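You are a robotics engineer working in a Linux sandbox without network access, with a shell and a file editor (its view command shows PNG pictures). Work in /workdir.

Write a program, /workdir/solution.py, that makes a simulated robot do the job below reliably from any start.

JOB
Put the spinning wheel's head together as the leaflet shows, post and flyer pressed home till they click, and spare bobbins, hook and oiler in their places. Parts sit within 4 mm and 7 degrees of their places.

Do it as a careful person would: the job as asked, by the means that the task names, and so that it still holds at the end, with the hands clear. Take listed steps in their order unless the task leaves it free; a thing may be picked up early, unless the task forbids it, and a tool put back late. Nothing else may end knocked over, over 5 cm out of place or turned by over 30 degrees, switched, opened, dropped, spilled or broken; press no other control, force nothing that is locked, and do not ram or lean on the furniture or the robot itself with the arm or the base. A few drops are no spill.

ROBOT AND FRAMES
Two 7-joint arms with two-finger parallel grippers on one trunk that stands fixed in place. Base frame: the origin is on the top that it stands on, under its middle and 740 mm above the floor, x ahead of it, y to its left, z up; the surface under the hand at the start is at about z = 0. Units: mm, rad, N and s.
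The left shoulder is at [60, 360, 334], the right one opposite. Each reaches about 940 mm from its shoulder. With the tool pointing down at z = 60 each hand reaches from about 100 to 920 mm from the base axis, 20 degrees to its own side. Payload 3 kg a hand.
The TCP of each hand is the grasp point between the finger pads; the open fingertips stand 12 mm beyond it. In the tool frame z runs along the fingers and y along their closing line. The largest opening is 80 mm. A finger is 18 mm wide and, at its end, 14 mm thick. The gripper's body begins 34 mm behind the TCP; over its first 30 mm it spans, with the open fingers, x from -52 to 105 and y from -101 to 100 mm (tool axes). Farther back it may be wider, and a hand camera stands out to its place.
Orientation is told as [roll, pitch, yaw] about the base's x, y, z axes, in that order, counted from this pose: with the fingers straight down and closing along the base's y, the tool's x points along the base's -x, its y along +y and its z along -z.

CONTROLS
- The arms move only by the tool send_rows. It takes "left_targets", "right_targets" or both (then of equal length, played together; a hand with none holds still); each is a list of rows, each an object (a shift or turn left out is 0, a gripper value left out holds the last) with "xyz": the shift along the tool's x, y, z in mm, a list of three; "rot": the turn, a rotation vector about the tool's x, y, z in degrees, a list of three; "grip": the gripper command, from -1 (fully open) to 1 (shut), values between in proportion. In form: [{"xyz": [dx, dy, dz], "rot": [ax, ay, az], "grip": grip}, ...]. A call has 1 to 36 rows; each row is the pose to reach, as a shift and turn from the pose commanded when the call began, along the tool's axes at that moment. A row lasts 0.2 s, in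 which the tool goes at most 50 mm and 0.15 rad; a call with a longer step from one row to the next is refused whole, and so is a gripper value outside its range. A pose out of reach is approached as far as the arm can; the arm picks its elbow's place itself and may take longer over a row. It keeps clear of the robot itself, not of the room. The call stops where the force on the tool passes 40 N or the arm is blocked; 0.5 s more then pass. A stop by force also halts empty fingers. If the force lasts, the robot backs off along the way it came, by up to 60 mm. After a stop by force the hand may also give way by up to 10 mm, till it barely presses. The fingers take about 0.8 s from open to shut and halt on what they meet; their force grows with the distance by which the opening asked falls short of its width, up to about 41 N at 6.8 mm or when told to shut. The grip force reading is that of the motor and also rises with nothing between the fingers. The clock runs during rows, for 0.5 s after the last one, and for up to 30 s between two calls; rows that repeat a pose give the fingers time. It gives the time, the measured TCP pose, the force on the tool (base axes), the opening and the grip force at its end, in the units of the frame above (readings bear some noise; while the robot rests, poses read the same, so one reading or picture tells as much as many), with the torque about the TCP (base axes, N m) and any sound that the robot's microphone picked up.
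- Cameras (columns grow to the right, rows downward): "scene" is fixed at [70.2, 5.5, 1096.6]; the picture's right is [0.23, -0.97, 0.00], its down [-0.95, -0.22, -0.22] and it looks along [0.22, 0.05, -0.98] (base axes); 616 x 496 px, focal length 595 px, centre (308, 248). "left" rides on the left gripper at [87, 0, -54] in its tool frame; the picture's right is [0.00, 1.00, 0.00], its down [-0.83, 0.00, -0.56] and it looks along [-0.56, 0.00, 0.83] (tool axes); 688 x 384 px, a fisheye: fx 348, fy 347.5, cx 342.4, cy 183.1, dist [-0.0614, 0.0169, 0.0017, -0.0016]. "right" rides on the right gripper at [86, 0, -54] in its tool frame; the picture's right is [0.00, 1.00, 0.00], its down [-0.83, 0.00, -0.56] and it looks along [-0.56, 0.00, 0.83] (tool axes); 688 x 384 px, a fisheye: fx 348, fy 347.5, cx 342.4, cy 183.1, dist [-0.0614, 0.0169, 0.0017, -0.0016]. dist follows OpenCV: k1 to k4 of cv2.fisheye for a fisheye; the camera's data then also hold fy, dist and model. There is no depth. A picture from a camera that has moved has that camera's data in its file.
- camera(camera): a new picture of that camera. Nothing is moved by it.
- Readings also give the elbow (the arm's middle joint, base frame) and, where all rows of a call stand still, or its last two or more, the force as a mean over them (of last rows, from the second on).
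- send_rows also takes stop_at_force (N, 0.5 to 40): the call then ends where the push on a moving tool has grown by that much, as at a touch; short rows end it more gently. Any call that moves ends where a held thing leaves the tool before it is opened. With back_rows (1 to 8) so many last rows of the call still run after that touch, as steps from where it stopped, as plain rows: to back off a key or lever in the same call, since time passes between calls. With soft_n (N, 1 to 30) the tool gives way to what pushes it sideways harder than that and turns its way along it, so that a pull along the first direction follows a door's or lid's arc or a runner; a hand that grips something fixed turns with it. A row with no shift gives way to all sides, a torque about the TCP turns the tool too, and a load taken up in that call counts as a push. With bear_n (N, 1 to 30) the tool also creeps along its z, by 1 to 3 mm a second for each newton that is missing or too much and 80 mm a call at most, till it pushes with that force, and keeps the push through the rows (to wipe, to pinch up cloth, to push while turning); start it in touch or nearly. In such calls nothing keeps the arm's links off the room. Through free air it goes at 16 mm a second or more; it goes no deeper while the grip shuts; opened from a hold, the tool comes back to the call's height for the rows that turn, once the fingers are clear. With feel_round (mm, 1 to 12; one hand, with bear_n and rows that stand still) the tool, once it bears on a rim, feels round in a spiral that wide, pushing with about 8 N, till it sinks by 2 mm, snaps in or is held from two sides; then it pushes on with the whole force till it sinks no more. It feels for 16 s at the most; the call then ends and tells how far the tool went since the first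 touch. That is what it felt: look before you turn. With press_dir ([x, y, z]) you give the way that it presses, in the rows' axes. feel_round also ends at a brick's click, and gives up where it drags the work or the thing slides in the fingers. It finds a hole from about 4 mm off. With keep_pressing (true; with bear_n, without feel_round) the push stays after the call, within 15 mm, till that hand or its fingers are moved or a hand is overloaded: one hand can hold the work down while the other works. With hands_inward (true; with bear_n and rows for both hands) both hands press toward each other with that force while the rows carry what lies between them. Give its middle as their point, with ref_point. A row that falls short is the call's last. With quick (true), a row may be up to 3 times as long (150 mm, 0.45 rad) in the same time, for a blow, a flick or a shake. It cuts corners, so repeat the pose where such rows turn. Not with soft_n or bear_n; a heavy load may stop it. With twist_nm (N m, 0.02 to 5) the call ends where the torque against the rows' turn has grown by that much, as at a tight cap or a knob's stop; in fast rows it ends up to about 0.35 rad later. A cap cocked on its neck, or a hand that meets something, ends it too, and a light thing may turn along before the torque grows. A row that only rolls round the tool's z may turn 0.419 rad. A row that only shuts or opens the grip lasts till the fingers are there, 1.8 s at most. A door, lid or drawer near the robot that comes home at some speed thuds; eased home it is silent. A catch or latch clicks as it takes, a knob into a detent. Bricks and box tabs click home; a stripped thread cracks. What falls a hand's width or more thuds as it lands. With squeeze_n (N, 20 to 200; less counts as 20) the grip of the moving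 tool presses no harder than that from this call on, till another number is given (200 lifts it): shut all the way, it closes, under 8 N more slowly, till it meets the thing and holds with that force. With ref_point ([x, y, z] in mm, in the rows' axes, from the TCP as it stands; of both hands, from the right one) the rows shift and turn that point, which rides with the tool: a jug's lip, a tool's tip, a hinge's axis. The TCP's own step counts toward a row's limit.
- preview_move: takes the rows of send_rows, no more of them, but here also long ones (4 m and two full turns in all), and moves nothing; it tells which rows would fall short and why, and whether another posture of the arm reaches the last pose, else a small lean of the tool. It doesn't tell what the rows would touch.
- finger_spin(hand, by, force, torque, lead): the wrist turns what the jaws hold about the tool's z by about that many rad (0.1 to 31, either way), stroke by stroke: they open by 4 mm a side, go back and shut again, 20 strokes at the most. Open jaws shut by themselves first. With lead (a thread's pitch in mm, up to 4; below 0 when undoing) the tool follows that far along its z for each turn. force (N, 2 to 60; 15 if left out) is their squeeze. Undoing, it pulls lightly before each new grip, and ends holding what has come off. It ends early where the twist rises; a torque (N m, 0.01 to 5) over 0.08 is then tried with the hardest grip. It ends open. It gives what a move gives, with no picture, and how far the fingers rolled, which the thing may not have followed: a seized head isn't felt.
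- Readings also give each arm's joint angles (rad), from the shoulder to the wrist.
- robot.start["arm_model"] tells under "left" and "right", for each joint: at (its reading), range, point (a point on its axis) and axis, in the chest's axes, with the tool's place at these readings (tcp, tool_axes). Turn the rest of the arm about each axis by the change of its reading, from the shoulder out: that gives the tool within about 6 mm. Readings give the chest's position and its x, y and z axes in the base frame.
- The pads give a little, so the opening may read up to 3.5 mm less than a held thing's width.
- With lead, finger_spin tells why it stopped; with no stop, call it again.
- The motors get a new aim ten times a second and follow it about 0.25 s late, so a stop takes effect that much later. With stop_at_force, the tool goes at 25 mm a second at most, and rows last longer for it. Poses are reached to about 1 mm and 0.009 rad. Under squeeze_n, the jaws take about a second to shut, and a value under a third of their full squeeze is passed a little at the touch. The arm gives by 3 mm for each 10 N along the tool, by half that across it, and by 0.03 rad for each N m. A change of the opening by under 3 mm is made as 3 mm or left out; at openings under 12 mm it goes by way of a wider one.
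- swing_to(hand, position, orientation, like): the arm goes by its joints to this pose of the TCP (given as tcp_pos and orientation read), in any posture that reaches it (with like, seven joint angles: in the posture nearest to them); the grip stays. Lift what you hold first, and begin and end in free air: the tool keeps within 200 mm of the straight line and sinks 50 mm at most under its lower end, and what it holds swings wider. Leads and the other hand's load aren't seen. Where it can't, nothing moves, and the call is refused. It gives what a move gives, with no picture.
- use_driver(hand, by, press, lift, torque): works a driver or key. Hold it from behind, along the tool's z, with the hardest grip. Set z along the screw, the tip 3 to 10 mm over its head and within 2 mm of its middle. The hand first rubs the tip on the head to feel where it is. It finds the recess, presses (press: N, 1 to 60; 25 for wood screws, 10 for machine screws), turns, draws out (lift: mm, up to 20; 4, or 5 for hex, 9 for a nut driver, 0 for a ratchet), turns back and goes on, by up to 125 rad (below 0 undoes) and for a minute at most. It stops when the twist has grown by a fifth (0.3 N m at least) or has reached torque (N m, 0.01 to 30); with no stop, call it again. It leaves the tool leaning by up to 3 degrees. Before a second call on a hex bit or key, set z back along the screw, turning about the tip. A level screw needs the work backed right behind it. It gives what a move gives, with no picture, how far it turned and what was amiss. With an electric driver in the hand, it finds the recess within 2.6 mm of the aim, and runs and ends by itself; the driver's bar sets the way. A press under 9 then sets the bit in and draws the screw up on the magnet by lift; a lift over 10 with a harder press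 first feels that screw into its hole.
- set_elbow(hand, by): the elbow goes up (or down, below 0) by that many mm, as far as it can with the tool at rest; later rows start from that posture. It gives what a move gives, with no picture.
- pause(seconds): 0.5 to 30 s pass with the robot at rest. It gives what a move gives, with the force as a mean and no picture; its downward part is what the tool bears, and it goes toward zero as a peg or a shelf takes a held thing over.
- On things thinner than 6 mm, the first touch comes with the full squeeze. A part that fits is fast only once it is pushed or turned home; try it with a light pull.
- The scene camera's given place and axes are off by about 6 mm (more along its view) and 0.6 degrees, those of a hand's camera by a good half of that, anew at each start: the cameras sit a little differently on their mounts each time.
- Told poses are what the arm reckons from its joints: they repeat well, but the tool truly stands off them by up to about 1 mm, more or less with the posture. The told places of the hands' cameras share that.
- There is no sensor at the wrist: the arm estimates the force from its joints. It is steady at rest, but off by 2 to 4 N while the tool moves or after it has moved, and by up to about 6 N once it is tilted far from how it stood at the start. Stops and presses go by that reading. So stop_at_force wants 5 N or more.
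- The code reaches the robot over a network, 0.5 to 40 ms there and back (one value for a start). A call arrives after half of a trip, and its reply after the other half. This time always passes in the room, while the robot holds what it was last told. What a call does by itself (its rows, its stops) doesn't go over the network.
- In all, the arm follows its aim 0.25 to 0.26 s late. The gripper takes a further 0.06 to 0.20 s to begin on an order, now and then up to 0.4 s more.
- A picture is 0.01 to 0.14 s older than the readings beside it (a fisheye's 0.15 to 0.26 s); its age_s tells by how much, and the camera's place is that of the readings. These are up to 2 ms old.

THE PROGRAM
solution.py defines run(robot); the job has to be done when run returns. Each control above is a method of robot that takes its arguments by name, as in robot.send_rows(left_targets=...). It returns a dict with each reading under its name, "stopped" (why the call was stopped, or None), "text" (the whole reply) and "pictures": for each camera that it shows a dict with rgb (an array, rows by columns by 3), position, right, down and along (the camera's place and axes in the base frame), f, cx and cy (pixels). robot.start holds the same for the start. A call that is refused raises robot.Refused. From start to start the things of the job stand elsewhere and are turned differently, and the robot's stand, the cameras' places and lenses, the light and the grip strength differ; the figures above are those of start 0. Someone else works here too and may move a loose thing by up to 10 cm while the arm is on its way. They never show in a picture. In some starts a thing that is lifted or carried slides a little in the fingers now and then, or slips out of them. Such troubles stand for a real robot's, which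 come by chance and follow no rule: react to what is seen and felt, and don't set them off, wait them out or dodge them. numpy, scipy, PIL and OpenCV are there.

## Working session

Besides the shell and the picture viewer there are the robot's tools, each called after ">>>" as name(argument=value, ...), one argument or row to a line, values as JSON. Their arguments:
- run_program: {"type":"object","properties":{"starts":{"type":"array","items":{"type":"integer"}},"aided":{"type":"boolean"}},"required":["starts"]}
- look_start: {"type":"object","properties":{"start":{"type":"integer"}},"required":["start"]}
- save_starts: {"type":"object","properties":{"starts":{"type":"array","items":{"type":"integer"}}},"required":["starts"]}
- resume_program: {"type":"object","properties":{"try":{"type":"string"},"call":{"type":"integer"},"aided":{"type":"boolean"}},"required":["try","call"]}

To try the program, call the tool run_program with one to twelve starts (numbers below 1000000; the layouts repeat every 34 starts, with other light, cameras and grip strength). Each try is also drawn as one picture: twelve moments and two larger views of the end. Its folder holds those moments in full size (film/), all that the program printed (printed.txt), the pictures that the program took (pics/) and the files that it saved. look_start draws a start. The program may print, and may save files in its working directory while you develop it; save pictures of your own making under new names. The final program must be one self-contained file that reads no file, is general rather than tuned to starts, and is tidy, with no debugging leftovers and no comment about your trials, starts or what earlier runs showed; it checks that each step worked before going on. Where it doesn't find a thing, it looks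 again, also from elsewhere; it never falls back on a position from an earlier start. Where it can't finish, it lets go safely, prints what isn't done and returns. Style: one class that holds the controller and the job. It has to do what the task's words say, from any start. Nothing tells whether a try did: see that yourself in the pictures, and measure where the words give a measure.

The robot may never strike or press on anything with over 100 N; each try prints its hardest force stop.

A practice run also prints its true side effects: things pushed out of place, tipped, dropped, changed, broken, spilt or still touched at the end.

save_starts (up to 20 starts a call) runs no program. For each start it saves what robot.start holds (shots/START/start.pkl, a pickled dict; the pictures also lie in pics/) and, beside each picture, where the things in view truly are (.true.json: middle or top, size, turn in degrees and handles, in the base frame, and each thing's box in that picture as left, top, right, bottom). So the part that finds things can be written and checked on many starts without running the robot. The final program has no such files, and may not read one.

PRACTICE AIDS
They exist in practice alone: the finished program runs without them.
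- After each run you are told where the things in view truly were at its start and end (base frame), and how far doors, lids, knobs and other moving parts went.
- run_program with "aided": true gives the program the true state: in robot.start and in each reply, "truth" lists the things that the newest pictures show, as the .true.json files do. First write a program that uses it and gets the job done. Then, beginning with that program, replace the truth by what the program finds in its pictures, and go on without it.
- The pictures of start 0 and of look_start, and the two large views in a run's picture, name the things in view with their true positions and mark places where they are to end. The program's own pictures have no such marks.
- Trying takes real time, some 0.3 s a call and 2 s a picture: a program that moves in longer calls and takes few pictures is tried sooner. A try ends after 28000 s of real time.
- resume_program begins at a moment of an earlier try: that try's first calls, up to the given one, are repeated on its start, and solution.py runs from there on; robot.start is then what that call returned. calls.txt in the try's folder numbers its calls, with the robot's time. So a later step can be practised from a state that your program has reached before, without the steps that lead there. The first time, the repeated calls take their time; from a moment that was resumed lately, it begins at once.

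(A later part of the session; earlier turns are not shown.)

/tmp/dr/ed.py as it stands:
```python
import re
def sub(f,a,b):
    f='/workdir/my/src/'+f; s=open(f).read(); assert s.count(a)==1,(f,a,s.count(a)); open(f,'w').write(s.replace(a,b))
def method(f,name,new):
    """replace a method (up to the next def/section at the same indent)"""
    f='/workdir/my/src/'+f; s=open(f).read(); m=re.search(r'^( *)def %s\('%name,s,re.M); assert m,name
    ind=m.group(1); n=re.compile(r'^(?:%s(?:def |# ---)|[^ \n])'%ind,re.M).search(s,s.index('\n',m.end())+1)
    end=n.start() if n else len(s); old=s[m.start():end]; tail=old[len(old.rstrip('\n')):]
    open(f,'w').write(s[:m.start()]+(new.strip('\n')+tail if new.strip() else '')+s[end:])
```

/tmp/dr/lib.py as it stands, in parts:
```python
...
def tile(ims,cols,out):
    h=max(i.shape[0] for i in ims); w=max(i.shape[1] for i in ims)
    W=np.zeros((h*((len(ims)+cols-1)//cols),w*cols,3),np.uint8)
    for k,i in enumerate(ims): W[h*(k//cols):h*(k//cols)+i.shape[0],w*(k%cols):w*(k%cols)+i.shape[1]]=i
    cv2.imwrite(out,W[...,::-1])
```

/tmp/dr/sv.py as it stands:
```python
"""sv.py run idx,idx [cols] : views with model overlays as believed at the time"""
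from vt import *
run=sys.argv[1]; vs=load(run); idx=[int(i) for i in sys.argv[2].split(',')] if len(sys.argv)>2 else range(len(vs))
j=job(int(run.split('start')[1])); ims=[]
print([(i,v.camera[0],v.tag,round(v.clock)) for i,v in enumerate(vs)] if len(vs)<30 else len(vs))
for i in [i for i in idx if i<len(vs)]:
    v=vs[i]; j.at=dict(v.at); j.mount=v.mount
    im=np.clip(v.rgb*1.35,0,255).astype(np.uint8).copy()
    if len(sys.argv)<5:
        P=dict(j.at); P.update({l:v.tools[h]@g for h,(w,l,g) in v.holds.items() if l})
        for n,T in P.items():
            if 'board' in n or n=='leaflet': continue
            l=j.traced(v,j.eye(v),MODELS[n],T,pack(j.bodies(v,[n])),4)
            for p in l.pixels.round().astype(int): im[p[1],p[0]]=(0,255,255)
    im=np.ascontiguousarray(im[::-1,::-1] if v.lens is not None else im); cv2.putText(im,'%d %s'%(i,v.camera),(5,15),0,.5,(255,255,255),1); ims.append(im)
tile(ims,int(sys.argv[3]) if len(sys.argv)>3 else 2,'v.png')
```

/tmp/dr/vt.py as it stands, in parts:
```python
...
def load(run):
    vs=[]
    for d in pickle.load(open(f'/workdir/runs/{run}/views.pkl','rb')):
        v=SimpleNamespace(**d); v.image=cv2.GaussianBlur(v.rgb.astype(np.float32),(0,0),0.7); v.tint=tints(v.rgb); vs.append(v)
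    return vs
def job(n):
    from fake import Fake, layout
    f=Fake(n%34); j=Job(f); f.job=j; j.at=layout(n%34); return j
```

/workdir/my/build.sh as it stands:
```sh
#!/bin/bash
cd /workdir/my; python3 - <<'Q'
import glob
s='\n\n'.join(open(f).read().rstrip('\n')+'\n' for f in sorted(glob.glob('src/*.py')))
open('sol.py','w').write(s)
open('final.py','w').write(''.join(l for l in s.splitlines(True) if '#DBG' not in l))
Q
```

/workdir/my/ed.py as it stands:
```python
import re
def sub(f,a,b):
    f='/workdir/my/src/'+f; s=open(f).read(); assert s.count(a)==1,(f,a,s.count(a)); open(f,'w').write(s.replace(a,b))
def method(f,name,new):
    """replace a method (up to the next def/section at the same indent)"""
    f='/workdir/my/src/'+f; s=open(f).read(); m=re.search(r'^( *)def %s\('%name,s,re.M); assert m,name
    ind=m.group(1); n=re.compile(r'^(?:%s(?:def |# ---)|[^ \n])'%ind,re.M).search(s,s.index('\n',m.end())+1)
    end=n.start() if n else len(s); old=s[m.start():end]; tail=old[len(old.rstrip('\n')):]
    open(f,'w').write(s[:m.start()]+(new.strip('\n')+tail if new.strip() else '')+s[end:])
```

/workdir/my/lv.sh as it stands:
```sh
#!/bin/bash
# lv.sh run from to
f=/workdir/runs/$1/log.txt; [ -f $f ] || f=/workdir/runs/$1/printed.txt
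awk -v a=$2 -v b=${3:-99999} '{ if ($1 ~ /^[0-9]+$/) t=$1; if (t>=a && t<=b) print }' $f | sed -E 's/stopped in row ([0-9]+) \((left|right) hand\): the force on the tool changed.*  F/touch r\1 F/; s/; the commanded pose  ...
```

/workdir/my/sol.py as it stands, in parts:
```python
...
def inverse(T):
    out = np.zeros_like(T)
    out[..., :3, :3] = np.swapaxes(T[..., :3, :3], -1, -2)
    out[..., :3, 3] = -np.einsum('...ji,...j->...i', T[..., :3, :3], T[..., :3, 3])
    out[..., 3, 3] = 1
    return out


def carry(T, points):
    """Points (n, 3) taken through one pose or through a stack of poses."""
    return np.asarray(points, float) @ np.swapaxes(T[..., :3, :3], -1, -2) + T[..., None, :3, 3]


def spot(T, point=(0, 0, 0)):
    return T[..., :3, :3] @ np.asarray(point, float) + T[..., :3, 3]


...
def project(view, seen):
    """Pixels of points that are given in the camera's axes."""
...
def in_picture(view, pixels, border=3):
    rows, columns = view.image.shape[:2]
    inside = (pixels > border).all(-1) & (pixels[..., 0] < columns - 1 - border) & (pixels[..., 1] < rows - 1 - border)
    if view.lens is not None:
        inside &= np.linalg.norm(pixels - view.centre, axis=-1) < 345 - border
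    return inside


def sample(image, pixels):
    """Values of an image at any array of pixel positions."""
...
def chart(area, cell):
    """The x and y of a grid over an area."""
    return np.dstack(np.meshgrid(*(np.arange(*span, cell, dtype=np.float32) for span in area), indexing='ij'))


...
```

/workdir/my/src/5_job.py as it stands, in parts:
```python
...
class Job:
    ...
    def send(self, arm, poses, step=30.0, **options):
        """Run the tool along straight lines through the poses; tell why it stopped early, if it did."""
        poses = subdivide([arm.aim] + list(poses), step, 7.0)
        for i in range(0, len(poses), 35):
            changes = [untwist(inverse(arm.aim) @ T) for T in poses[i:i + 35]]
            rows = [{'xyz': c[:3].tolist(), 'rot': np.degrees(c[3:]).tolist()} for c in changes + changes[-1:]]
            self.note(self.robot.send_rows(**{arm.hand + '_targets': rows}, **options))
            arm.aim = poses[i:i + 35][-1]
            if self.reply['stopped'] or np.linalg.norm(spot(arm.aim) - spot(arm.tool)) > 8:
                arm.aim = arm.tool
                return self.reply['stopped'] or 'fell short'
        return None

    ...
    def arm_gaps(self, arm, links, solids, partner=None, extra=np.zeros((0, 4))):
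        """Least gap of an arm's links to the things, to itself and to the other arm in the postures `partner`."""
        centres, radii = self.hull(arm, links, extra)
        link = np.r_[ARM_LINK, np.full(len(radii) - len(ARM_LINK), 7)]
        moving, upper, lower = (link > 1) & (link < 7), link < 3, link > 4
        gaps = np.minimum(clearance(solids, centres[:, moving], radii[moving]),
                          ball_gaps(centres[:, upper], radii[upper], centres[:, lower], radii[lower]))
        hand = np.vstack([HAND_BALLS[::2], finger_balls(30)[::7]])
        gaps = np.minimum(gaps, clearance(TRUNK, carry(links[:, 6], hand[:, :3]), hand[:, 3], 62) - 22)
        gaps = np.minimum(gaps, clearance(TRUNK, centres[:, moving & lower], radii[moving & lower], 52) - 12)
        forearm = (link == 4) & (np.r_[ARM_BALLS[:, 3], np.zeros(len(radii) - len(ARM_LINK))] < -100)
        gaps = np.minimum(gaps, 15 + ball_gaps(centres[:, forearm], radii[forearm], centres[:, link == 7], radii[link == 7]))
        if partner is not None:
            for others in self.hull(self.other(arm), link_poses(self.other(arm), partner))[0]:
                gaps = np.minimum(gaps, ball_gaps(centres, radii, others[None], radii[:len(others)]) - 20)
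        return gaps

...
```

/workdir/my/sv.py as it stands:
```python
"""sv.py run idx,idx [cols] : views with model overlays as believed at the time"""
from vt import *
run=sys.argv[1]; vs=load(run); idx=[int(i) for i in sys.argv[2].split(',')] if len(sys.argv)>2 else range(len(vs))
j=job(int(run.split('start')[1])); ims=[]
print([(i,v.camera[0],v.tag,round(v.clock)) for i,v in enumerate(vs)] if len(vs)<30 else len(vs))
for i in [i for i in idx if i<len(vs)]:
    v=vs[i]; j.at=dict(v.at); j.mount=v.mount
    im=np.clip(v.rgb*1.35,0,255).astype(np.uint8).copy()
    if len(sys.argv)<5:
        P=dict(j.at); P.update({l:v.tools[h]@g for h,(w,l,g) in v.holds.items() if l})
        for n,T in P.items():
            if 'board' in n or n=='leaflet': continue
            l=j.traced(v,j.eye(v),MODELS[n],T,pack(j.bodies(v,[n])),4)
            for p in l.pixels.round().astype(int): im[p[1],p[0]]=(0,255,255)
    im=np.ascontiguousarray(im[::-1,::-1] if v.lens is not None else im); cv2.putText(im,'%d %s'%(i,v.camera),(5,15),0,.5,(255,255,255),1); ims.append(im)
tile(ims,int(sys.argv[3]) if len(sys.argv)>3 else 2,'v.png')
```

```bash
cd /workdir/my; python3 - <<'Q'
from ed import *
sub('5_job.py','radii[:len(others)]) - 20)','radii[:len(others)]) - 27)')
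sub('5_job.py','centres[:, lower], radii[lower]))\n','centres[:, lower], radii[lower]) - 8)\n')
sub('5_job.py','spot(arm.aim) - spot(arm.tool)) > 8:','spot(arm.aim) - spot(arm.tool)) > 16:')
Q
./build.sh; ./lv.sh 022_start90 0 9999 130 | grep -v 'REFUSED\|refused half' | grep -A42 'SEE_TO spindle' | head -60
```

```text
 290 #150 v26 SEE_TO spindle
 290 #150 v26 TAKE spindle right hold 11 False (0 0 45.0) (1.0 0 0.3) 8 64
 308 #158 v27 refit spindle board True (0.5 -1.6 -0.2) sup 0.72 n 3657* (0.6 -1.7 -0.2) sup 0.74 n 3657 err(-0.4 -1.5 0.6) dyaw -0
 308 #158 v27 fit spindle (0.2 -0.5 -0.1 -0.4 0 -0.1) sup 0.67 n 1383 err(0.2 -2.2 1.0) tilt 90
 313 #162 v27 took w 6.6 (0 0 -0.1 0 0 0)
 313 #162 v27 PUT right
 319 #166 v28 refit base True (0 0 0) sup 0.00 n 0* (0 0 0) sup 0.00 n 0* err(-1.1 -1.6 0) dyaw 0.4
 319 #166 v28 fit spindle (1.4 0 0.3 0 0.1 0.1) sup 0.27 n 1026 err(-0.7 -0.7 0.1) tilt 88
 322 #168 v28 ! touch r6 F (-1.2 1.4 1.6) (-0.3 -1.4 0)
 322 #169 v28 enter 1 False F (-1.5 0.1 0.6)
 322 #169 v28 OBSERVE right (358.8 -227.6 126.0)
 332 #174 v30 refit base True (0.4 1.6 0.1) sup 0.69 n 853* (0.8 2.8 0.1) sup 0.71 n 852 err(-0.7 -1.0 0) dyaw -0.5
 332 #174 v30 fit spindle (1.5 0 0.9 0 0.5 0) sup 0.29 n 1439 err(-1.5 -0.1 -0.5) tilt 88
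 335 #177 v31 refit base True (0 0.2 0) sup 0.37 n 32* (-1.3 1.1 -0.3) sup 0.45 n 28 err(-0.7 -4.8 0) dyaw -0.5
 335 #177 v31 enter 1 True F (0.7 -6.5 -0.6)
 340 #178 v31 let go spindle F (3.1 -6.1 -1.4) w 7.0 rel (-0.2 -0.6 -65.5)
 342 #181 v32 refit base False (0 0.1 0.1) sup 0.08 n 2166 (-0.3 2.1 -0.1) sup 0.09 n 2156 err(3.3 -73.8 0) dyaw -5.5
 342 #181 v32 fit spindle (-0.2 0.3 0.1 0.2 0.1 0) sup 0.07 n 1105 err(124.3 60.4 109.2) tilt 99
 342 #181 v32 in_place spindle False
 357 #187 v33 refit base False (0 0 0) sup 0.10 n 1080 (-4.9 0.4 1.4) sup 0.11 n 1073 err(3.3 -73.8 0) dyaw -5.5
 357 #187 v33 fit spindle (0 -0.1 -1.4 0 -0.2 0) sup 0.14 n 753 err(124.5 58.9 109.2) tilt 99
 357 #187 v33 in_place spindle False
 364 #189 v34 refit base False (0 0.2 0) sup 0.13 n 1976 (0.7 3.3 -2.3) sup 0.13 n 1963 err(3.3 -73.8 0) dyaw -5.5
 364 #189 v34 fit spindle (0 0 0.2 0 -0.1 0) sup 0.12 n 890 err(124.4 60.5 109.1) tilt 99
 364 #189 v34 in_place spindle False
 364 #189 v34 LOCATE spindle
 367 #191 v35 find spindle 1 0.19 (273.8 -322.3 26.8) err(-9.1 3.3 0.2) tilt 99 0.14 0.10 0.08
 383 #198 v36 find spindle 1 0.50 (284.3 -323.6 26.8) err(0.1 0.2 0.2) tilt 99 0.19 0.16 0.14
Setback with the spindle: the spindle did not stay in its place.
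 383 #198 v36 MAKE_WAY spindle
 383 #198 v36 DETOUR spindle
 383 #198 v36 BETTER_BASE spindle
 383 #198 v36 DRAG base post (356.3 -149.2 0)
 393 #202 v37 refit base False (0 0 0) sup 0.05 n 508 (-1.0 -1.7 2.2) sup 0.13 n 508 err(3.3 -73.8 0) dyaw -5.5
Setback with the spindle: the fingers did not close on the post.
 400 #206 v37 MAKE_WAY spindle
 400 #206 v37 DETOUR spindle
 400 #206 v37 BETTER_BASE spindle
 400 #206 v37 DRAG base post (356.3 -149.2 0)
 407 #209 v38 refit base False (0 0 0) sup 0.06 n 504 (-0.2 -0.6 2.0) sup 0.14 n 508 err(3.3 -73.8 0) dyaw -5.5
Setback with the spindle: the fingers did not close on the post.
 414 #213 v38 MAKE_WAY spindle
 414 #213 v38 DETOUR spindle
```

```bash
cd /workdir/my; ./lv.sh 022_start98 0 9999 130 | grep -v 'REFUSED\|refused half' | grep -A40 'SEE_TO spindle' | head -50
```

```text
 199 #98 v23 SEE_TO spindle
 199 #98 v23 TAKE spindle right hold 15 False (0 0 75.0) (1.0 0 -0.3) 8 94
 222 #108 v24 refit spindle board True (1.5 0.4 0) sup 0.70 n 3170* (1.5 0.4 0) sup 0.70 n 3168 err(0.2 0.3 0.1) dyaw 0.2
 222 #108 v24 fit spindle (0.2 0 -0.1 0 0 -0.2) sup 0.51 n 1049 err(-0.2 0.5 0) tilt 90
 227 #112 v24 took w 6.6 (-0.2 0 -0.5 0 0 0)
 227 #112 v24 PUT right
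 242 #120 v25 refit base True (0.9 -0.4 0.2) sup 0.72 n 160* (1.7 -1.1 -0.1) sup 0.72 n 160 err(-1.1 0.7 0.1) dyaw 0
 242 #120 v25 fit spindle (0 -0.3 1.3 0 -0.2 0.2) sup 0.23 n 1390 err(0.3 -7.3 -0.7) tilt 96
 246 #123 v26 refit base True (0.7 0.4 0) sup 0.68 n 261* (1.0 0.4 -0.1) sup 0.66 n 261 err(-0.3 1.2 0) dyaw 0
 246 #123 v26 enter 1 True F (-3.0 0.1 0.4)
 249 #124 v26 let go spindle F (-5.8 -2.2 0.3) w 6.9 rel (0.1 -0.8 -95.0)
 252 #127 v27 refit base False (-0.5 0.1 -0.1) sup 0.13 n 2028 (-2.1 1.4 0.6) sup 0.14 n 2012 err(-10.3 -9.8 0) dyaw 0
 252 #127 v27 fit spindle (0.1 0 -0.6 0.4 -0.3 0) sup 0.20 n 879 err(-0.8 12.8 90.3) tilt 82
 252 #127 v27 in_place spindle False
 271 #135 v28 refit base False (-0.2 -0.1 0) sup 0.10 n 1464 (2.2 7.5 0.5) sup 0.25 n 1584 err(-10.3 -9.8 0) dyaw 0
 271 #135 v28 fit spindle (0 -0.1 -0.5 0.2 0.1 0) sup 0.13 n 703 err(-1.7 10.9 88.9) tilt 82
 271 #135 v28 in_place spindle False
 277 #138 v29 refit base False (-0.3 0.2 -0.1) sup 0.08 n 1388 (1.1 7.0 0.5) sup 0.23 n 1392 err(-10.3 -9.8 0) dyaw 0
 277 #138 v29 fit spindle (0 0.1 -1.0 0 0 0) sup 0.07 n 628 err(-2.3 11.1 89.0) tilt 82
 277 #138 v29 in_place spindle False
 277 #138 v29 LOCATE spindle
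 281 #140 v30 find spindle 1 0.00 0.06 0.06 0.04
 281 #140 v30 find spindle 1 0.00 0.06 0.06 0.04
 314 #156 v38 find spindle 9 0.00 0.07 0.06 0.06
 346 #171 v46 find spindle 17 0.00 0.09 0.07 0.05
Setback with the spindle: the spindle is not to be found.
 346 #171 v46 LOCATE spindle
 354 #173 v47 find spindle 1 0.00 0.07 0.07 0.06
 354 #173 v47 find spindle 1 0.00 0.07 0.07 0.06
 390 #190 v55 find spindle 9 0.00 0.11 0.09 0.08
 422 #205 v63 find spindle 17 0.16 (81.3 -228.9 26.8) err(-145.9 0.4 -19.8) tilt 82 0.14 0.06 0.06
 443 #214 v64 find spindle 1 0.00 (81.3 -228.9 26.8) err(-145.9 0.4 -19.8) tilt 82 0.11 0.09 0.08
 450 #226 v65 find spindle 2 0.00 (81.3 -228.9 26.8) err(-145.9 0.4 -19.8) tilt 82 0.14 0.13 0.09
Setback with the spindle: the spindle is not to be found.
 450 #226 v65 LOCATE spindle
 458 #229 v66 find spindle 1 0.00 0.10 0.06 0.06
 458 #229 v66 find spindle 1 0.00 0.10 0.06 0.06
 489 #245 v74 find spindle 9 0.00 0.15 0.08 0.06
 522 #260 v82 find spindle 17 0.20 (78.8 -224.6 26.8) err(-146.5 19.6 -19.8) tilt 82 0.17 0.15 0.10
 541 #267 v83 find spindle 1 0.16 (81.1 -228.4 26.8) err(-146.1 2.0 -19.8) tilt 82 0.12 0.10 0.10
 552 #276 v84 find spindle 2 0.17 (81.4 -228.8 26.8) err(-145.8 1.8 -19.8) tilt 82 0.13 0.11 0.09
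```

```bash
cd /workdir/my; ./lv.sh 022_start85 0 9999 130 | grep -v 'REFUSED\|refused half' | grep -A42 'SEE_TO inner' | head -56; grep -h -A1 'PUT' ../runs/022*/printed.txt | grep -c refit; for p in post spindle washer 'empty bobbin' flyer knob 'inner pin' 'red bobbin' oiler hook; do echo "$p: $(grep -h -A4 ' PUT ' ../runs/02[12]*/printed.txt | grep " fit $p" | sed -E 's/.*sup 0(\.[0-9]+).*/\1/' | head -22 | tr '\n' ' ')"; done
```

```text
 557 #284 v48 SEE_TO inner pin
 557 #284 v48 TAKE inner pin left hold 3 False (0 0 48.0) (-0.5 0 -0.9) 8 0
 566 #287 v49 refit spindle board True (0.5 -1.3 0.1) sup 0.82 n 1754* (0.5 -1.3 0.1) sup 0.81 n 1754 err(-0.2 -0.9 0.2) dyaw -0.3
 566 #287 v49 fit inner pin (0.2 0 0 -0.2 -0.1 0) sup 0.56 n 280 err(0.5 -0.3 0.2)
 572 #291 v49 took w 7.4 (0.1 0 1.1 0 0 0)
 572 #291 v49 PUT left
 575 #293 v49 ! stopped (left hand): the held thing left the tool thud F (-1.1 -0.1 1.7) (1.8 1.3 1.7)
Setback with the inner pin: the inner pin slipped out of the fingers.
 575 #293 v49 LOCATE inner pin
 578 #295 v50 find inner pin 1 0.00 0.07 0.03 0.03
 578 #295 v50 find inner pin 1 0.00 0.07 0.03 0.03
 607 #311 v58 find inner pin 9 0.45 (500.1 -394.1 4.0) err(191.1 -416.1 -27.0) tilt 83 0.44 0.26 0.24
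 620 #318 v59 find inner pin 1 0.45 (498.8 -394.2 4.0) err(189.8 -416.2 -27.0) tilt 83 0.38 0.38
 620 #318 v59 MAKE_WAY inner pin
 620 #318 v59 DETOUR inner pin
 620 #318 v59 BETTER_BASE inner pin
 620 #318 v59 DRAG base post (321.2 -137.1 0)
 636 #322 v60 refit base True (1.3 -0.3 0.1) sup 0.44 n 2059* (1.5 -1.1 0.2) sup 0.37 n 2025 err(0.7 2.2 -0.1) dyaw -0.4
 645 #327 v60 MAKE_WAY inner pin
 645 #327 v60 DETOUR inner pin
 645 #327 v60 BETTER_BASE inner pin
 645 #327 v60 DRAG base post (321.2 -137.1 0)
 654 #329 v61 refit base True (0.3 -0.3 -0.4) sup 0.38 n 2046* (0.3 -0.5 -0.7) sup 0.40 n 2046 err(0.1 2.7 0) dyaw 0.4
 662 #334 v61 MAKE_WAY inner pin
 662 #334 v61 DETOUR inner pin
 662 #334 v61 BETTER_BASE inner pin
 662 #334 v61 DRAG base post (321.2 -137.1 0)
 672 #336 v62 refit base True (-0.3 -0.5 -0.3) sup 0.41 n 2040* (-0.3 -0.7 -0.5) sup 0.43 n 2040 err(-1.7 2.0 0) dyaw 0.2
 680 #341 v62 MAKE_WAY inner pin
 680 #341 v62 DETOUR inner pin
 680 #341 v62 BETTER_BASE inner pin
 680 #341 v62 DRAG base post (321.2 -137.1 0)
 689 #343 v63 refit base True (-0.1 0 0) sup 0.42 n 2042* (-0.1 0 -0.1) sup 0.42 n 2042 err(-1.5 2.0 -0.1) dyaw 0.7
Setback with the inner pin: there is no way to bring the inner pin to its place.
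 697 #348 v63 MAKE_WAY inner pin
 697 #348 v63 DETOUR inner pin
 697 #348 v63 BETTER_BASE inner pin
 697 #348 v63 DRAG base post (321.2 -137.1 0)
 709 #350 v64 refit base True (0.3 0.3 0.1) sup 0.40 n 2135 (1.5 -2.2 0.2) sup 0.55 n 1992* err(0.1 -0.2 -0.2) dyaw -0.2
 717 #355 v64 MAKE_WAY inner pin
 717 #355 v64 DETOUR inner pin
 717 #355 v64 BETTER_BASE inner pin
 717 #355 v64 DRAG base post (321.2 -137.1 0)
49
post: .97 .54 .48 .96 .54 .44 .58 .40 .68 .63 .62 .61 .66 .63 .55 .40 .51 .52 .97 
spindle: .81 .79 .79 .67 .72 .49 .65 .78 .72 .73 .27 .67 .23 
washer: .74 .71 .83 .66 .68 .94 
empty bobbin: .63 .72 .60 .53 .66 .79 
flyer: .57 .55 .61 .61 .61 .63 .45 .67 .64 .64 
knob: .40 .50 .51 .56 .57 
inner pin: .89 .60 .80 .98 
red bobbin: .65 .67 .77 .74 
oiler: .76 .70 .84 .68 
hook: .67 .46 .69 .71 
```

```bash
cd /workdir/runs; for d in 019* 020* 021* 022*; do echo $d takes $(grep -c -i 'took\|== take' $d/printed.txt) left $(grep -c 'left the tool' $d/printed.txt) moved $(grep -c 'had moved' $d/printed.txt) $(grep -h 'thud' $d/printed.txt | wc -l); done; cat ../my/src/3_vision.py
```

```text
019_start0 takes 0 left 0 moved 0 0
020_start0 takes 0 left 0 moved 0 0
021_start34 takes 12 left 0 moved 1 0
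021_start37 takes 0 left 0 moved 0 0
021_start39 takes 4 left 0 moved 1 0
021_start44 takes 2 left 0 moved 0 0
022_start100 takes 14 left 0 moved 0 0
022_start101 takes 3 left 0 moved 0 0
022_start71 takes 2 left 0 moved 2 0
022_start73 takes 5 left 0 moved 1 0
022_start77 takes 3 left 0 moved 0 0
022_start78 takes 12 left 0 moved 0 0
022_start81 takes 0 left 0 moved 3 0
022_start83 takes 0 left 0 moved 0 0
022_start85 takes 9 left 1 moved 0 1
022_start90 takes 3 left 0 moved 0 0
022_start94 takes 14 left 1 moved 0 1
022_start98 takes 2 left 0 moved 0 0
# ---------------------------------------------------------------- pictures

Outline = namedtuple('Outline', 'points outward along run weight')

# A tint is the logarithm of green over red and of blue over green, less that of the table.
# Each stuff has a range from matt to shiny, and a tolerance.
TABLE_TINT = -0.46, -0.87
TINTS = {'table': ((-0.04, -0.25), (0.03, 0.1), 0.03), 'beech': ((0.11, 0.2), (0.2, 0.4), 0.035),
         'mahogany': ((-0.35, 0.05), (-0.08, 0.6), 0.06), 'red': ((-1.3, 0.65), (-0.55, 0.45), 0.13),
         'green': ((1.05, -0.2), (0.7, 0.1), 0.13), 'blue': ((0.45, 0.75), (0.7, 1.05), 0.08),
         'yellow': ((0.12, -0.4), (0.21, -0.05), 0.045), 'brass': ((0.02, -0.3), (0.2, 0.0), 0.05),
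         'steel': ((0.22, 0.45), (0.42, 0.8), 0.06), 'black': ((0.15, 0.35), (0.3, 0.7), 0.06),
         'paper': ((0.35, 0.68), (0.42, 0.83), 0.06)}


def sought(names, model, pose, sigma, axes, hand=None):
    """A model to be matched, and how many mm and degrees it may be off along some axes; if held, in the tool's frame."""
    return SimpleNamespace(names=names, model=model, pose=pose, hand=hand, axes=axes, sigma=np.r_[sigma[:3], np.radians(sigma[3:])])


def read_picture(picture):
    """A picture with its lens and its told pose."""
    left, _, right = np.linalg.svd(np.array([picture['right'], picture['down'], picture['along']], float).T)
    told = shift(*picture['position'])
    told[:3, :3] = left @ right
    return SimpleNamespace(
        rgb=picture['rgb'], image=cv2.GaussianBlur(picture['rgb'].astype(np.float32), (0, 0), 0.7), told=told,
        focal=np.array([picture['f'], picture.get('fy', picture['f'])]),
        centre=np.array([picture['cx'], picture['cy']], float),
        lens=np.array(picture['dist']) if picture.get('model') == 'fisheye' else None)


def tints(rgb):
    return np.diff(np.log(cv2.GaussianBlur(rgb.astype(np.float32), (0, 0), 1.0) + 8), axis=2)


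def table_tint(rgb):
    """The tint of the table, which is the most common one near its usual value."""
    values, tint = tints(rgb)[::4, ::4].reshape(-1, 2), np.array(TABLE_TINT)
    for width in (0.07, 0.05, 0.04, 0.03, 0.03, 0.03):
        weights = np.exp(-0.5 * np.sum(((values - tint) / (width, 3 * width)) ** 2, 1)) + 1e-9
        tint = np.average(values, 0, weights)
    return tint.astype(np.float32)


def likeness(tint, stuff):
    """From 0 to 1, how much tints look like a stuff."""
    matt, shiny, tolerance = TINTS[stuff]
    scale = np.float32([tolerance, 3 * tolerance])
    off, way = (tint - np.float32(matt)) / scale, np.float32(np.subtract(shiny, matt)) / scale
    off = off - np.clip(off @ way / (way @ way), 0, 1)[..., None] * way
    return np.exp(-0.5 * np.sum(off * off, -1))


def bend(lens, theta):
    t2 = theta * theta
    return theta * (1 + t2 * (lens[0] + t2 * (lens[1] + t2 * (lens[2] + t2 * lens[3]))))


def project(view, seen):
    """Pixels of points that are given in the camera's axes."""
    r = np.hypot(seen[..., 0], seen[..., 1]) + 1e-9
    if view.lens is None:
        scale = 1 / np.maximum(seen[..., 2], 1e-3)
    else:
        scale = bend(view.lens, np.minimum(np.arctan2(r, seen[..., 2]), 1.4)) / r
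    return seen[..., :2] * scale[..., None] * view.focal + view.centre


def in_picture(view, pixels, border=3):
    rows, columns = view.image.shape[:2]
    inside = (pixels > border).all(-1) & (pixels[..., 0] < columns - 1 - border) & (pixels[..., 1] < rows - 1 - border)
    if view.lens is not None:
        inside &= np.linalg.norm(pixels - view.centre, axis=-1) < 345 - border
    return inside


def sample(image, pixels):
    """Values of an image at any array of pixel positions."""
    flat = pixels.reshape(-1, 2).astype(np.float32)
    padded = np.zeros(((len(flat) // 1024 + 1) * 1024, 2), np.float32)
    padded[:len(flat)] = flat
    values = cv2.remap(image, padded.reshape(-1, 1024, 2), None, cv2.INTER_LINEAR, borderMode=cv2.BORDER_REPLICATE)
    return values.reshape(len(padded), -1)[:len(flat)].reshape(pixels.shape[:-1] + image.shape[2:])


def perimeter(half, is_round, corner, step):
    """Runs of points and outward normals round a circle or a rectangle."""
    def arc(centre, radius, start, sweep):
        count = max(int(radius * sweep / step), 4)
        a = start + (np.arange(count) + 0.5) * sweep / count
        normals = np.c_[np.cos(a), np.sin(a), np.zeros(count)]
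        return centre + radius * normals, normals

    if is_round:
        return [arc(np.zeros(3), half[0], 0, 2 * np.pi)]
    runs = []
    for quarter, (normal, side) in enumerate(((X, Y), (Y, -X), (-X, -Y), (-Y, X))):
        reach, length = np.abs(normal[:2]) @ half[:2], np.abs(side[:2]) @ half[:2] - max(corner, 1)
        s = np.linspace(-length, length, max(int(2 * length / step), 3))[:, None]
        runs.append((normal * reach + s * side, np.tile(normal, (len(s), 1))))
        if corner:
            runs.append(arc(normal * (reach - corner) + side * length, corner, quarter * np.pi / 2, np.pi / 2))
    return runs


def outline(model, eye, step):
    """Points along the edges that a model shows to an eye, both in the model's frame."""
    runs = []

    def edge(at, e, points, first, second, fillet, is_hole=False):
        along = np.cross(first, second)
        sight = e - points
        facing = (np.sum(first * sight, 1) > 0).astype(int) + (np.sum(second * sight, 1) > 0)
        outward = unit(np.cross(along, sight))
        outward *= np.where(np.sum(outward * (first + second), 1) < 0, -1, 1)[:, None]
        bulge = np.where((facing == 2)[:, None], unit(first + second), outward)
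        weight = np.where(facing == 0, 0, np.where((facing == 1) | is_hole, 1, 0.4))
        if is_hole:
            weight = weight * (e[2] > 0)
        keep(at, points + fillet * (bulge - first - second), outward, along, weight)

    def keep(at, points, outward, along, weight):
        runs.append((carry(at, points), outward @ at[:3, :3].T, along @ at[:3, :3].T,
                     np.full(len(points), len(runs)), weight))

    for s in model.solids:
        e = spot(inverse(s.pose), eye)
        for end in (-1, 1):
            half = np.array([s.top, s.top]) if s.round and end > 0 else s.half
            for points, normals in perimeter(half, s.round, s.corner, step):
                edge(s.pose, e, points + end * s.half[2] * Z, np.tile(end * Z, (len(points), 1)), normals, s.fillet)
        length = max(s.half[2] - s.fillet - 0.5, 0.5)
        z = np.linspace(-length, length, max(int(2 * length / step), 3))[:, None]
        ones = np.ones_like(z)
        if s.round:
            slope, middle = (s.top - s.half[0]) / (2 * s.half[2]), (s.top + s.half[0]) / 2
            ratio = (middle + slope * e[2]) / max(np.hypot(e[0], e[1]), 1e-6)
            for a in np.arctan2(e[1], e[0]) + np.array([-1, 1]) * np.arccos(ratio) if abs(ratio) < 1 else ():
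                radial = np.array([np.cos(a), np.sin(a), 0])
                keep(s.pose, (middle + slope * z) * radial + z * Z, ones * unit(radial - slope * Z),
                     ones * unit(Z + slope * radial), ones[:, 0])
        elif not s.corner:
            for a, b in ((1, 1), (1, -1), (-1, 1), (-1, -1)):
                edge(s.pose, e, s.half * (a, b, 0) + z * Z, ones * a * X, ones * b * Y, s.fillet)
    for rim in model.rims:
        e = spot(inverse(rim.pose), eye)
        for points, normals in perimeter(rim.half, rim.round, 0, step):
            edge(rim.pose, e, points, np.tile(Z, (len(points), 1)), -normals, 0, True)
    whole = Outline(*(np.concatenate(column) for column in zip(*runs)))
    return Outline(*(column[whole.weight > 0] for column in whole))


def drawn(view, seen, outward, along):
    """Pixels and unit normals of an outline that is given in the camera's axes."""
    pixels = project(view, seen)
    tangent = project(view, seen + 0.1 * along) - pixels
    normals = unit(np.stack([tangent[..., 1], -tangent[..., 0]], -1))
    side = np.sum(normals * (project(view, seen + 0.1 * outward) - pixels), -1)
    return pixels, normals * np.where(side < 0, -1, 1)[..., None]


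def edge_profiles(view, pixels, normals, run, reach):
    """Contrast across each outline point, every half pixel; a change of hue counts more than one of light."""
    offsets = np.arange(-reach - 1.5, reach + 1.6, 0.5)
    colours = sample(view.image, pixels[:, None] + offsets[:, None] * normals[:, None])
    total, count = colours.copy(), np.ones((len(run), 1, 1), np.float32)
    for k in (1, 2, 3):
        linked = ((run[k:] == run[:-k]) & (np.linalg.norm(pixels[k:] - pixels[:-k], axis=1) < 3 * k))[:, None, None]
        total[k:] += linked * colours[:-k]
        total[:-k] += linked * colours[k:]
        count[k:] += linked
        count[:-k] += linked
    colours = total / count
    change, mean = (colours[:, 4:] - colours[:, :-4]), colours.mean(1, keepdims=True)
    light = np.sum(change * unit(mean), -1)
    hue = np.maximum(np.sum(change ** 2, -1) - light ** 2, 0)
    return offsets[2:-2], np.sqrt(light ** 2 + 5 * hue) / (np.linalg.norm(mean, axis=-1) + 40)


def nearest_edges(view, pixels, normals, run, reach):
    """How far along its normal each outline point is from an edge in the picture, and how clear that edge is."""
    offsets, contrast = edge_profiles(view, pixels, normals, run, reach)
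    before, here, after = contrast[:, :-2], contrast[:, 1:-1], contrast[:, 2:]
    offsets = offsets[1:-1]
    clear = np.where((here >= before) & (here > after), here ** 2 / (here ** 2 + 0.07 ** 2), 0)
    best = np.argmax(clear * np.exp(-0.7 * (offsets / reach) ** 2), 1)
    rows = np.arange(len(best))
    a, b, c = before[rows, best], here[rows, best], after[rows, best]
    return offsets[best] + 0.25 * (a - c) / np.minimum(a - 2 * b + c, -1e-6) * (clear[rows, best] > 0), clear[rows, best]


def silhouettes(view, eye, placed):
    """The pixels that some solids cover, each list of them at its pose."""
    mask = np.zeros(view.image.shape[:2], np.uint8)
    for T, solids in placed:
        for s in solids:
            ring = np.vstack([points for points, _ in perimeter(s.half, s.round, 0, s.half[:2].max() / 4)])
            seen = carry(inverse(eye) @ T @ s.pose, np.vstack([ring + z * s.half[2] * Z for z in np.linspace(-1, 1, 5)]))
            seen = seen[seen[:, 2] > 0.2 * np.linalg.norm(seen, axis=1)]
            if len(seen):
                cv2.fillConvexPoly(mask, cv2.convexHull(project(view, seen).round().astype(np.int32)), 1)
    return cv2.dilate(mask, np.ones((3, 3))) > 0


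def template(model, T, cell):
    """Points just within a resting model and just beside it, by stuff and height; those beside it weigh against."""
    solids = pack([(T, model.solids)])
    reach = np.abs(solids.axes) @ solids.half[..., None]
    low, high = (solids.centre - reach[..., 0]).min(0), (solids.centre + reach[..., 0]).max(0)
    flat = np.stack(np.meshgrid(*(np.arange(low[i] - 4 * cell, high[i] + 4 * cell, cell / 2) for i in (0, 1))), -1).reshape(-1, 2)
    heights = np.arange(high[2] - 3, 0, -max(high[2] / 7, 8)) if high[2] > 8 else [high[2] / 2]
    stuffs = np.array([s.stuff for s in model.solids])
    layers, covered = [], np.zeros(len(flat), bool)
    for z in heights:
        gaps = distances(solids, np.c_[flat, np.full(len(flat), z)])
        for stuff in np.unique(stuffs):
            gap = gaps[:, stuffs == stuff].min(1)
            within, beside = (gap < 0.5) & ~covered, (gap > 0.7 * cell) & (gap < 3 * cell) & ~covered
            if within.any() and beside.any():
                share = np.sqrt(within.sum())
                weights = share * (within / within.sum() - beside / beside.sum())
                layers.append((stuff, z, flat[within | beside], weights[within | beside]))
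        covered |= gaps.min(1) < -3
    total = sum(weights[weights > 0].sum() for *_, weights in layers)
    return [(stuff, z, points, weights / total) for stuff, z, points, weights in layers]


def chart(area, cell):
    """The x and y of a grid over an area."""
    return np.dstack(np.meshgrid(*(np.arange(*span, cell, dtype=np.float32) for span in area), indexing='ij'))


def around(points, margin):
    """The area about some points."""
    return tuple(zip(points.min(0)[:2] - margin - 20, points.max(0)[:2] + margin + 20))
```

```bash
cd /workdir/my; for r in 021_start34 021_start39 022_start73; do ./lv.sh $r 0 9999 130 | grep -B7 'had moved' | head -9; echo; done; ./lv.sh 022_start94 0 9999 130 | grep -B4 -A16 'left the tool'; export OMP_NUM_THREADS=1 OPENBLAS_NUM_THREADS=1; python3 sv.py 022_start85 50,59 2
```

```text
 120 #45 v16 find oiler 1 0.49 (430.8 174.4 0) err(1.8 0.4 0) 0.12 0.09 0.08
 120 #45 v16 SEE_TO post
 120 #45 v16 TAKE post left hold 72 (0 5.8 63.6) (0 -1.0 -0.3) 36 0
 128 #49 v17 fit post (0.1 -0.5 0 0 -0.1 -0.5) sup 0.16 n 190 err(1.1 3.4 1.9) tilt 90
 128 #49 v17 LOCATE post
 132 #51 v18 find post 1 0.34 (356.0 528.4 18.0) err(-0.3 -1.1 0) tilt 90 0.28 0.23 0.16
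 138 #53 v19 find post 1 0.43 (249.9 532.0 18.0) err(-1.6 -2.4 0) tilt 90 0.23 0.07 0.06
Setback with the post: the post had moved.

 191 #89 v21 took w 6.4 (0.4 0 -0.3 0 0 0)
 191 #89 v21 PUT right
 195 #92 v22 fit base (0.2 1.9 0 0 0 1.0) sup 0.13 n 171 err(-1.4 11.8 -0.1) dyaw 4.5
 195 #92 v22 fit spindle (-0.1 0.3 -1.4 0 -0.2 0.3) sup 0.79 n 350 err(-1.0 0.5 -0.2) tilt 90
 195 #92 v22 LOCATE base
 208 #98 v23 find base 1 0.24 (267.4 -95.0 0) err(0.4 -1.0 0) dyaw -0.8 0.16 0.06 0.06
 211 #100 v24 find base 1 0.38 (268.0 -95.3 0) err(1.0 -1.3 0) dyaw -0.2 0.27 0.07
Setback with the spindle: the base had moved.

 133 #46 v16 find oiler 1 0.36 (482.2 226.4 0) err(0.2 2.4 0) 0.31 0.07 0.04
 133 #46 v16 SEE_TO post
 133 #46 v16 TAKE post left hold 17 False (5.2 0 65.0) (-0.9 0 -0.5) 40 0
 159 #57 v17 fit post (-1.9 0 -0.2 0 0.2 -0.2) sup 0.26 n 287 err(-4.2 -2.1 -0.1) tilt 90
 159 #57 v17 LOCATE post
 172 #64 v18 find post 1 0.42 (407.0 -295.5 18.0) err(-1.5 1.9 0) tilt 90 0.33 0.21 0.20
 179 #66 v19 find post 1 0.63 (408.5 -296.3 18.0) err(0 1.0 0) tilt 90 0.52 0.23 0.08
Setback with the post: the post had moved.

 137 #45 v16 TAKE post left hold 27 False (7.4 0 4.8) (-0.8 0 0.6) 40 None
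 156 #51 v17 fit post (-0.6 -1.9 0 0.1 0 -0.1) sup 0.61 n 131 err(0.4 -0.6 0) tilt 90
 161 #55 v17 took w 39.9 (0.4 0 -0.6 0 0 0)
 161 #55 v17 SET_DOWN left (318.6 324.8 48.0)
 165 #57 v17 ! stopped (left hand): the held thing left the tool thud F (-0.3 3.0 1.1) (1.7 -0.1 0.5)
Setback with the post: the post slipped out of the fingers.
 165 #57 v17 LOCATE post
 168 #59 v18 find post 1 0.32 (177.3 540.9 18.0) err(0.5 -2.6 -2.0) tilt 90 0.32 0.28 0.22
 173 #61 v19 find post 1 0.40 (176.2 543.5 20.0) err(-0.6 0 0) tilt 90 0.36 0.28 0.14
 173 #61 v19 MAKE_WAY post
 173 #61 v19 DETOUR post
 173 #61 v19 TAKE post left hold 122 False (0 7.4 31.8) (0 -0.8 0.6) 36 None
 193 #67 v20 fit post (0.8 0.3 0.1 0 0 -0.3) sup 0.83 n 102 err(0 0.4 0) tilt 90
 199 #71 v20 took w 35.6 (-0.3 0 0.9 0 0 0)
 199 #71 v20 SET_DOWN left (552.0 -14.8 20.0)
REFUSED left [0.457, 1.018, -1.686, 2.536, 0.525, 1.801, -0.745] [-0.002, -0.791, -1.395, 1.875, -0.466, 1.25, -0.428] [-0.019, -0
 217 #81 v20 ! touch r6 F (0.8 1.8 1.3) (1.5 -1.4 0.1)
 217 #81 v20 let go post F (0.8 1.8 1.3) w 35.6 rel (-217.2 376.8 -10.0)
 219 #83 v20 TAKE post left hold 102 False (0 0 85.0) (0 -1.0 -0.3) 36 0
 227 #86 v21 fit post (-0.5 -0.5 0 -0.2 0.5 0) sup 0.40 n 134 err(-0.8 -0.2 0.5) tilt 90
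 232 #90 v21 took w 36.0 (0.5 0 0.1 0 0 0)
80
```

View /workdir/my/v.png

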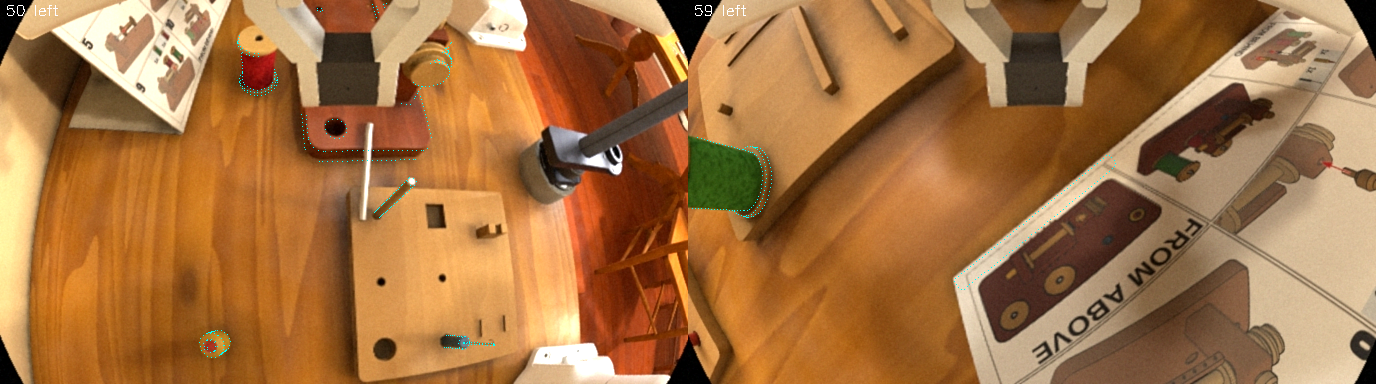

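```bash
cd /workdir/my; export OMP_NUM_THREADS=1 OPENBLAS_NUM_THREADS=1; cat f1.py top.py | head -50; ./lv.sh 022_start81 100 9999 130 | grep -A14 'SEE_TO post' | head -18; ./lv.sh 022_start71 100 9999 130 | grep -A24 'SEE_TO post' | grep -v REFUSED| head -26; python3 - <<'Q'
from vt import *
for r in ('022_start81','022_start71'):
    vs=load(r); print([(i,v.tag) for i,v in enumerate(vs)][14:24])
Q
```

```text
from devjob import *
from fake import Fake
def world(n):
    f=Fake(n); j=Job(f); f.job=j; leaf=[]; j.at=layout(n,leaf); j.keep_out=leaf
    if not leaf: j.keep_out=easel(shift(525,j.at['base'][1,3]+60),420)
    if n==8: j.at['knob']=shift(124,499,18)
    b=j.at['bobbin board']; j.keep_out.append(slab(200,500,105,'other',at=shift(330,b[1,3]-190-250)))
    for a in j.arms.values(): f.put(a.hand,RESTING)
    j.note(f.r); return j
if __name__=='__main__':
  for n in map(int,sys.argv[1].split(',')):
    j=world(n); b=j.at['base']; t=time.time(); print('%2d (%d,%d,%d)'%(n,b[0,3],b[1,3],np.degrees(np.arctan2(b[1,0],b[0,0]))),end=' ')
    for name,part in PARTS.items():
        if name in j.at:
            out=''
            for arm in j.arms.values():
                pk=[next(j.pick_stations(arm,name,h),None) is not None for h in part.holds]
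                pl=[h.early is not None and next(j.place_stations(arm,name,h,inverse(h.pose)),None) is not None for h in part.holds]
                both_=sum(a and b for a,b in zip(pk,pl))
                out+=arm.hand[0].upper() if both_ else ('x' if any(pk) and any(pl) else 'p' if any(pk) else 'q' if any(pl) else '-')
            print(name[:2]+name.split()[-1][0]*(' ' in name)+':'+out+('!' if out==out.lower() else ''),end=' ')
        j.at[name]=j.place_of(name)
    print('%.0fs'%(time.time()-t),flush=True)
"""top.py n,n : plan view of layouts"""
from dry import *
from lib import tile
def plan(j,label):
    im=np.full((290,560,3),235,np.uint8); P=lambda p:np.c_[(900-p[:,1])*.33-10,(780-p[:,0])*.33].astype(np.int32)
    C={'robot':(120,120,120),'paper':(150,200,255),'other':(255,200,200),'mahogany':(140,50,30),'beech':(200,160,90),'steel':(0,0,0),'red':(255,0,0),'green':(0,160,0),'blue':(0,0,255),'yellow':(220,200,0),'black':(0,0,0),'brass':(200,160,0)}
    for n,T,ss in [('',np.eye(4),ROOM[2:]+j.keep_out)]+[(n,T,MODELS[n].solids) for n,T in sorted(j.at.items(),key=lambda x:x[0] in PARTS)]:
        for s in ss:
            ring=np.vstack([p for p,_ in perimeter(s.half,s.round,0,s.half[:2].max()/8)]); pts=carry(T@s.pose,np.vstack([ring+s.half[2]*Z,ring-s.half[2]*Z]))
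            c=C.get(s.stuff,(0,0,0)); c=(225,205,160) if 'board' in n else (200,130,110) if n=='base' else c
            cv2.fillConvexPoly(im,cv2.convexHull(P(pts)),c)
    if 'base' in j.at:
        a=P(carry(j.at['base'],[(-110,-40,0),(110,-40,0),(-60,-40,0)])); cv2.arrowedLine(im,a[0],a[1],(0,0,0),1); cv2.circle(im,a[2],4,(0,0,0),-1)
    cv2.putText(im,str(label),(5,20),0,.7,(0,0,0),2); return im
if __name__=='__main__':
    ims=[]
    for n in map(int,sys.argv[1].split(',')):
        j=Dry(n); j.skip_to('post'); ims.append(plan(j,n))
    tile(ims,3,'v.png')
 120 #43 v15 SEE_TO post
 120 #43 v15 MAKE_WAY post
 120 #43 v15 DETOUR post
 120 #43 v15 TAKE post right hold 67 True (-8.2 0 103.8) (0.9 0 -0.4) 40 None
 148 #50 v16 fit post (1.6 -0.6 0 0 0.1 0) sup 0.71 n 481 err(1.4 0.4 0) tilt 90
Setback with the post: the fingers did not close on the post.
 157 #55 v16 MAKE_WAY post
 157 #55 v16 DETOUR post
 157 #55 v16 TAKE post right hold 67 True (-8.2 0 103.8) (0.9 0 -0.4) 40 None
 172 #57 v17 fit post (0.5 0.6 0 -0.2 0 -0.9) sup 0.28 n 490 err(-8.3 -1.1 -0.2) tilt 90
 172 #57 v17 LOCATE post
 175 #59 v18 find post 1 0.38 (411.3 -58.9 18.0) err(1.1 9.3 0) tilt 90 0.37 0.32 0.30
 180 #61 v19 find post 1 0.52 (412.0 -68.0 18.0) err(0.9 0.2 0) tilt 90 0.28 0.25 0.20
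Setback with the post: the post had moved.
 180 #61 v19 MAKE_WAY post
 124 #40 v16 SEE_TO post
 124 #40 v16 MAKE_WAY post
 124 #40 v16 DETOUR post
 124 #40 v16 TAKE post left hold 67 True (-8.2 0 103.8) (0.9 0 -0.4) 40 None
 147 #45 v17 fit post (0.1 0.5 0 0.1 -0.2 0) sup 0.70 n 589 err(-0.5 0.6 -0.1) tilt 90
Setback with the post: the fingers did not close on the post.
 155 #50 v17 MAKE_WAY post
 155 #50 v17 DETOUR post
 155 #50 v17 TAKE post left hold 67 True (-8.2 0 103.8) (0.9 0 -0.4) 40 None
 173 #52 v18 fit post (0.5 -0.2 0.2 -0.7 -0.3 -1.4) sup 0.22 n 625 err(5.7 1.4 0.7) tilt 90
 173 #52 v18 LOCATE post
 176 #54 v19 find post 1 0.57 (102.7 40.9 18.0) err(-2.5 1.8 0) tilt 90 0.43 0.39 0.29
 182 #56 v20 find post 1 0.51 (104.4 41.1 18.0) err(-0.7 2.0 0) tilt 90 0.24 0.23 0.21
Setback with the post: the post had moved.
 182 #56 v20 TAKE post right hold 7 False (0 0 110.0) (-0.9 0 -0.5) 40 0
 refused half
 212 #72 v21 fit post (0.7 -1.8 -0.1 0 -0.1 0.5) sup 0.61 n 236 err(0.4 0.3 0) tilt 90
 217 #76 v21 took w 40.1 (0.2 0 -0.2 0 0 0)
 217 #76 v21 PUT right
 227 #82 v22 refit base True (0.8 0.6 -0.1) sup 0.67 n 234* (1.0 1.2 -0.2) sup 0.73 n 236 err(0.4 0.7 0) dyaw 0.3
 227 #82 v22 fit post (0.3 0 0.3 0 -0.1 0) sup 0.44 n 35 err(0.2 -1.4 1.4)
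 230 #84 v22 ! touch r4 F (0.6 0.9 -1.0) (1.5 0.2 0)
 231 #85 v22 enter 1 False F (2.1 0.1 -3.4)
 231 #85 v22 OBSERVE right (297.4 49.2 30.0)
[(14, ''), (15, ''), (16, 'post'), (17, 'post'), (18, 'post'), (19, 'post'), (20, 'post'), (21, 'post'), (22, 'post'), (23, 'post')]
[(14, ''), (15, ''), (16, ''), (17, 'post'), (18, 'post'), (19, 'post'), (20, 'post'), (21, 'post'), (22, 'post'), (23, 'post')]
```

```bash
cd /workdir/my; export OMP_NUM_THREADS=1 OPENBLAS_NUM_THREADS=1; cat > rect.py <<'Q'
from vt import *
def rect(j,v,T,z,half=125,s=1.4):
    g=chart(((-half,half),(-half,half)),1/s); P=carry(inverse(v.told@v.mount[v.camera])@T,np.c_[g.reshape(-1,2),np.full(g.size//2,z)])
    im=sample(v.rgb,project(v,P)).reshape(*g.shape[:2],3); im=np.ascontiguousarray(np.clip(im*1.3,0,255).astype(np.uint8).transpose(1,0,2)[::-1])
    for a in range(-100,101,50):
        p=int((a+half)*s); cv2.line(im,(p,0),(p,6),(255,255,255),1); cv2.line(im,(0,p),(6,p),(255,255,255),1)
    return im
if __name__=='__main__':
  ims=[]; j=job(0)
  for board,last in (('bobbin board','flyer'),('spindle board','spindle')):
    c=[]
    for run in ('022_start85','022_start78','022_start100','022_start94'):
        for i,v in enumerate(load(run)):
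            if board in v.at and v.on.get(last,('',))[0]=='base':
                e=spot(inverse(v.at[board])@v.told); px=project(v,carry(inverse(v.told)@v.at[board],[(x,y,20) for x in(-100,100) for y in(-100,100)]))
                c.append((-in_picture(v,px).sum()+np.linalg.norm(e)/400,run,i,v,e))
    c.sort(key=lambda x:x[0])
    for _,run,i,v,e in c[:4]: print(board,run,i,e.round()); ims.append(rect(j,v,v.at[board],20))
  tile(ims,4,'v.png')
Q
python3 rect.py
```

```text
bobbin board 022_start94 71 [127. 175. 188.]
bobbin board 022_start85 38 [-286.  -77.  229.]
bobbin board 022_start94 47 [-296.  208.  255.]
bobbin board 022_start85 45 [-429.  -39.  248.]
spindle board 022_start94 77 [-74.   9. 194.]
spindle board 022_start78 42 [ 77. 190. 196.]
spindle board 022_start100 29 [224. -79. 231.]
spindle board 022_start78 51 [-84. 313.  98.]
```

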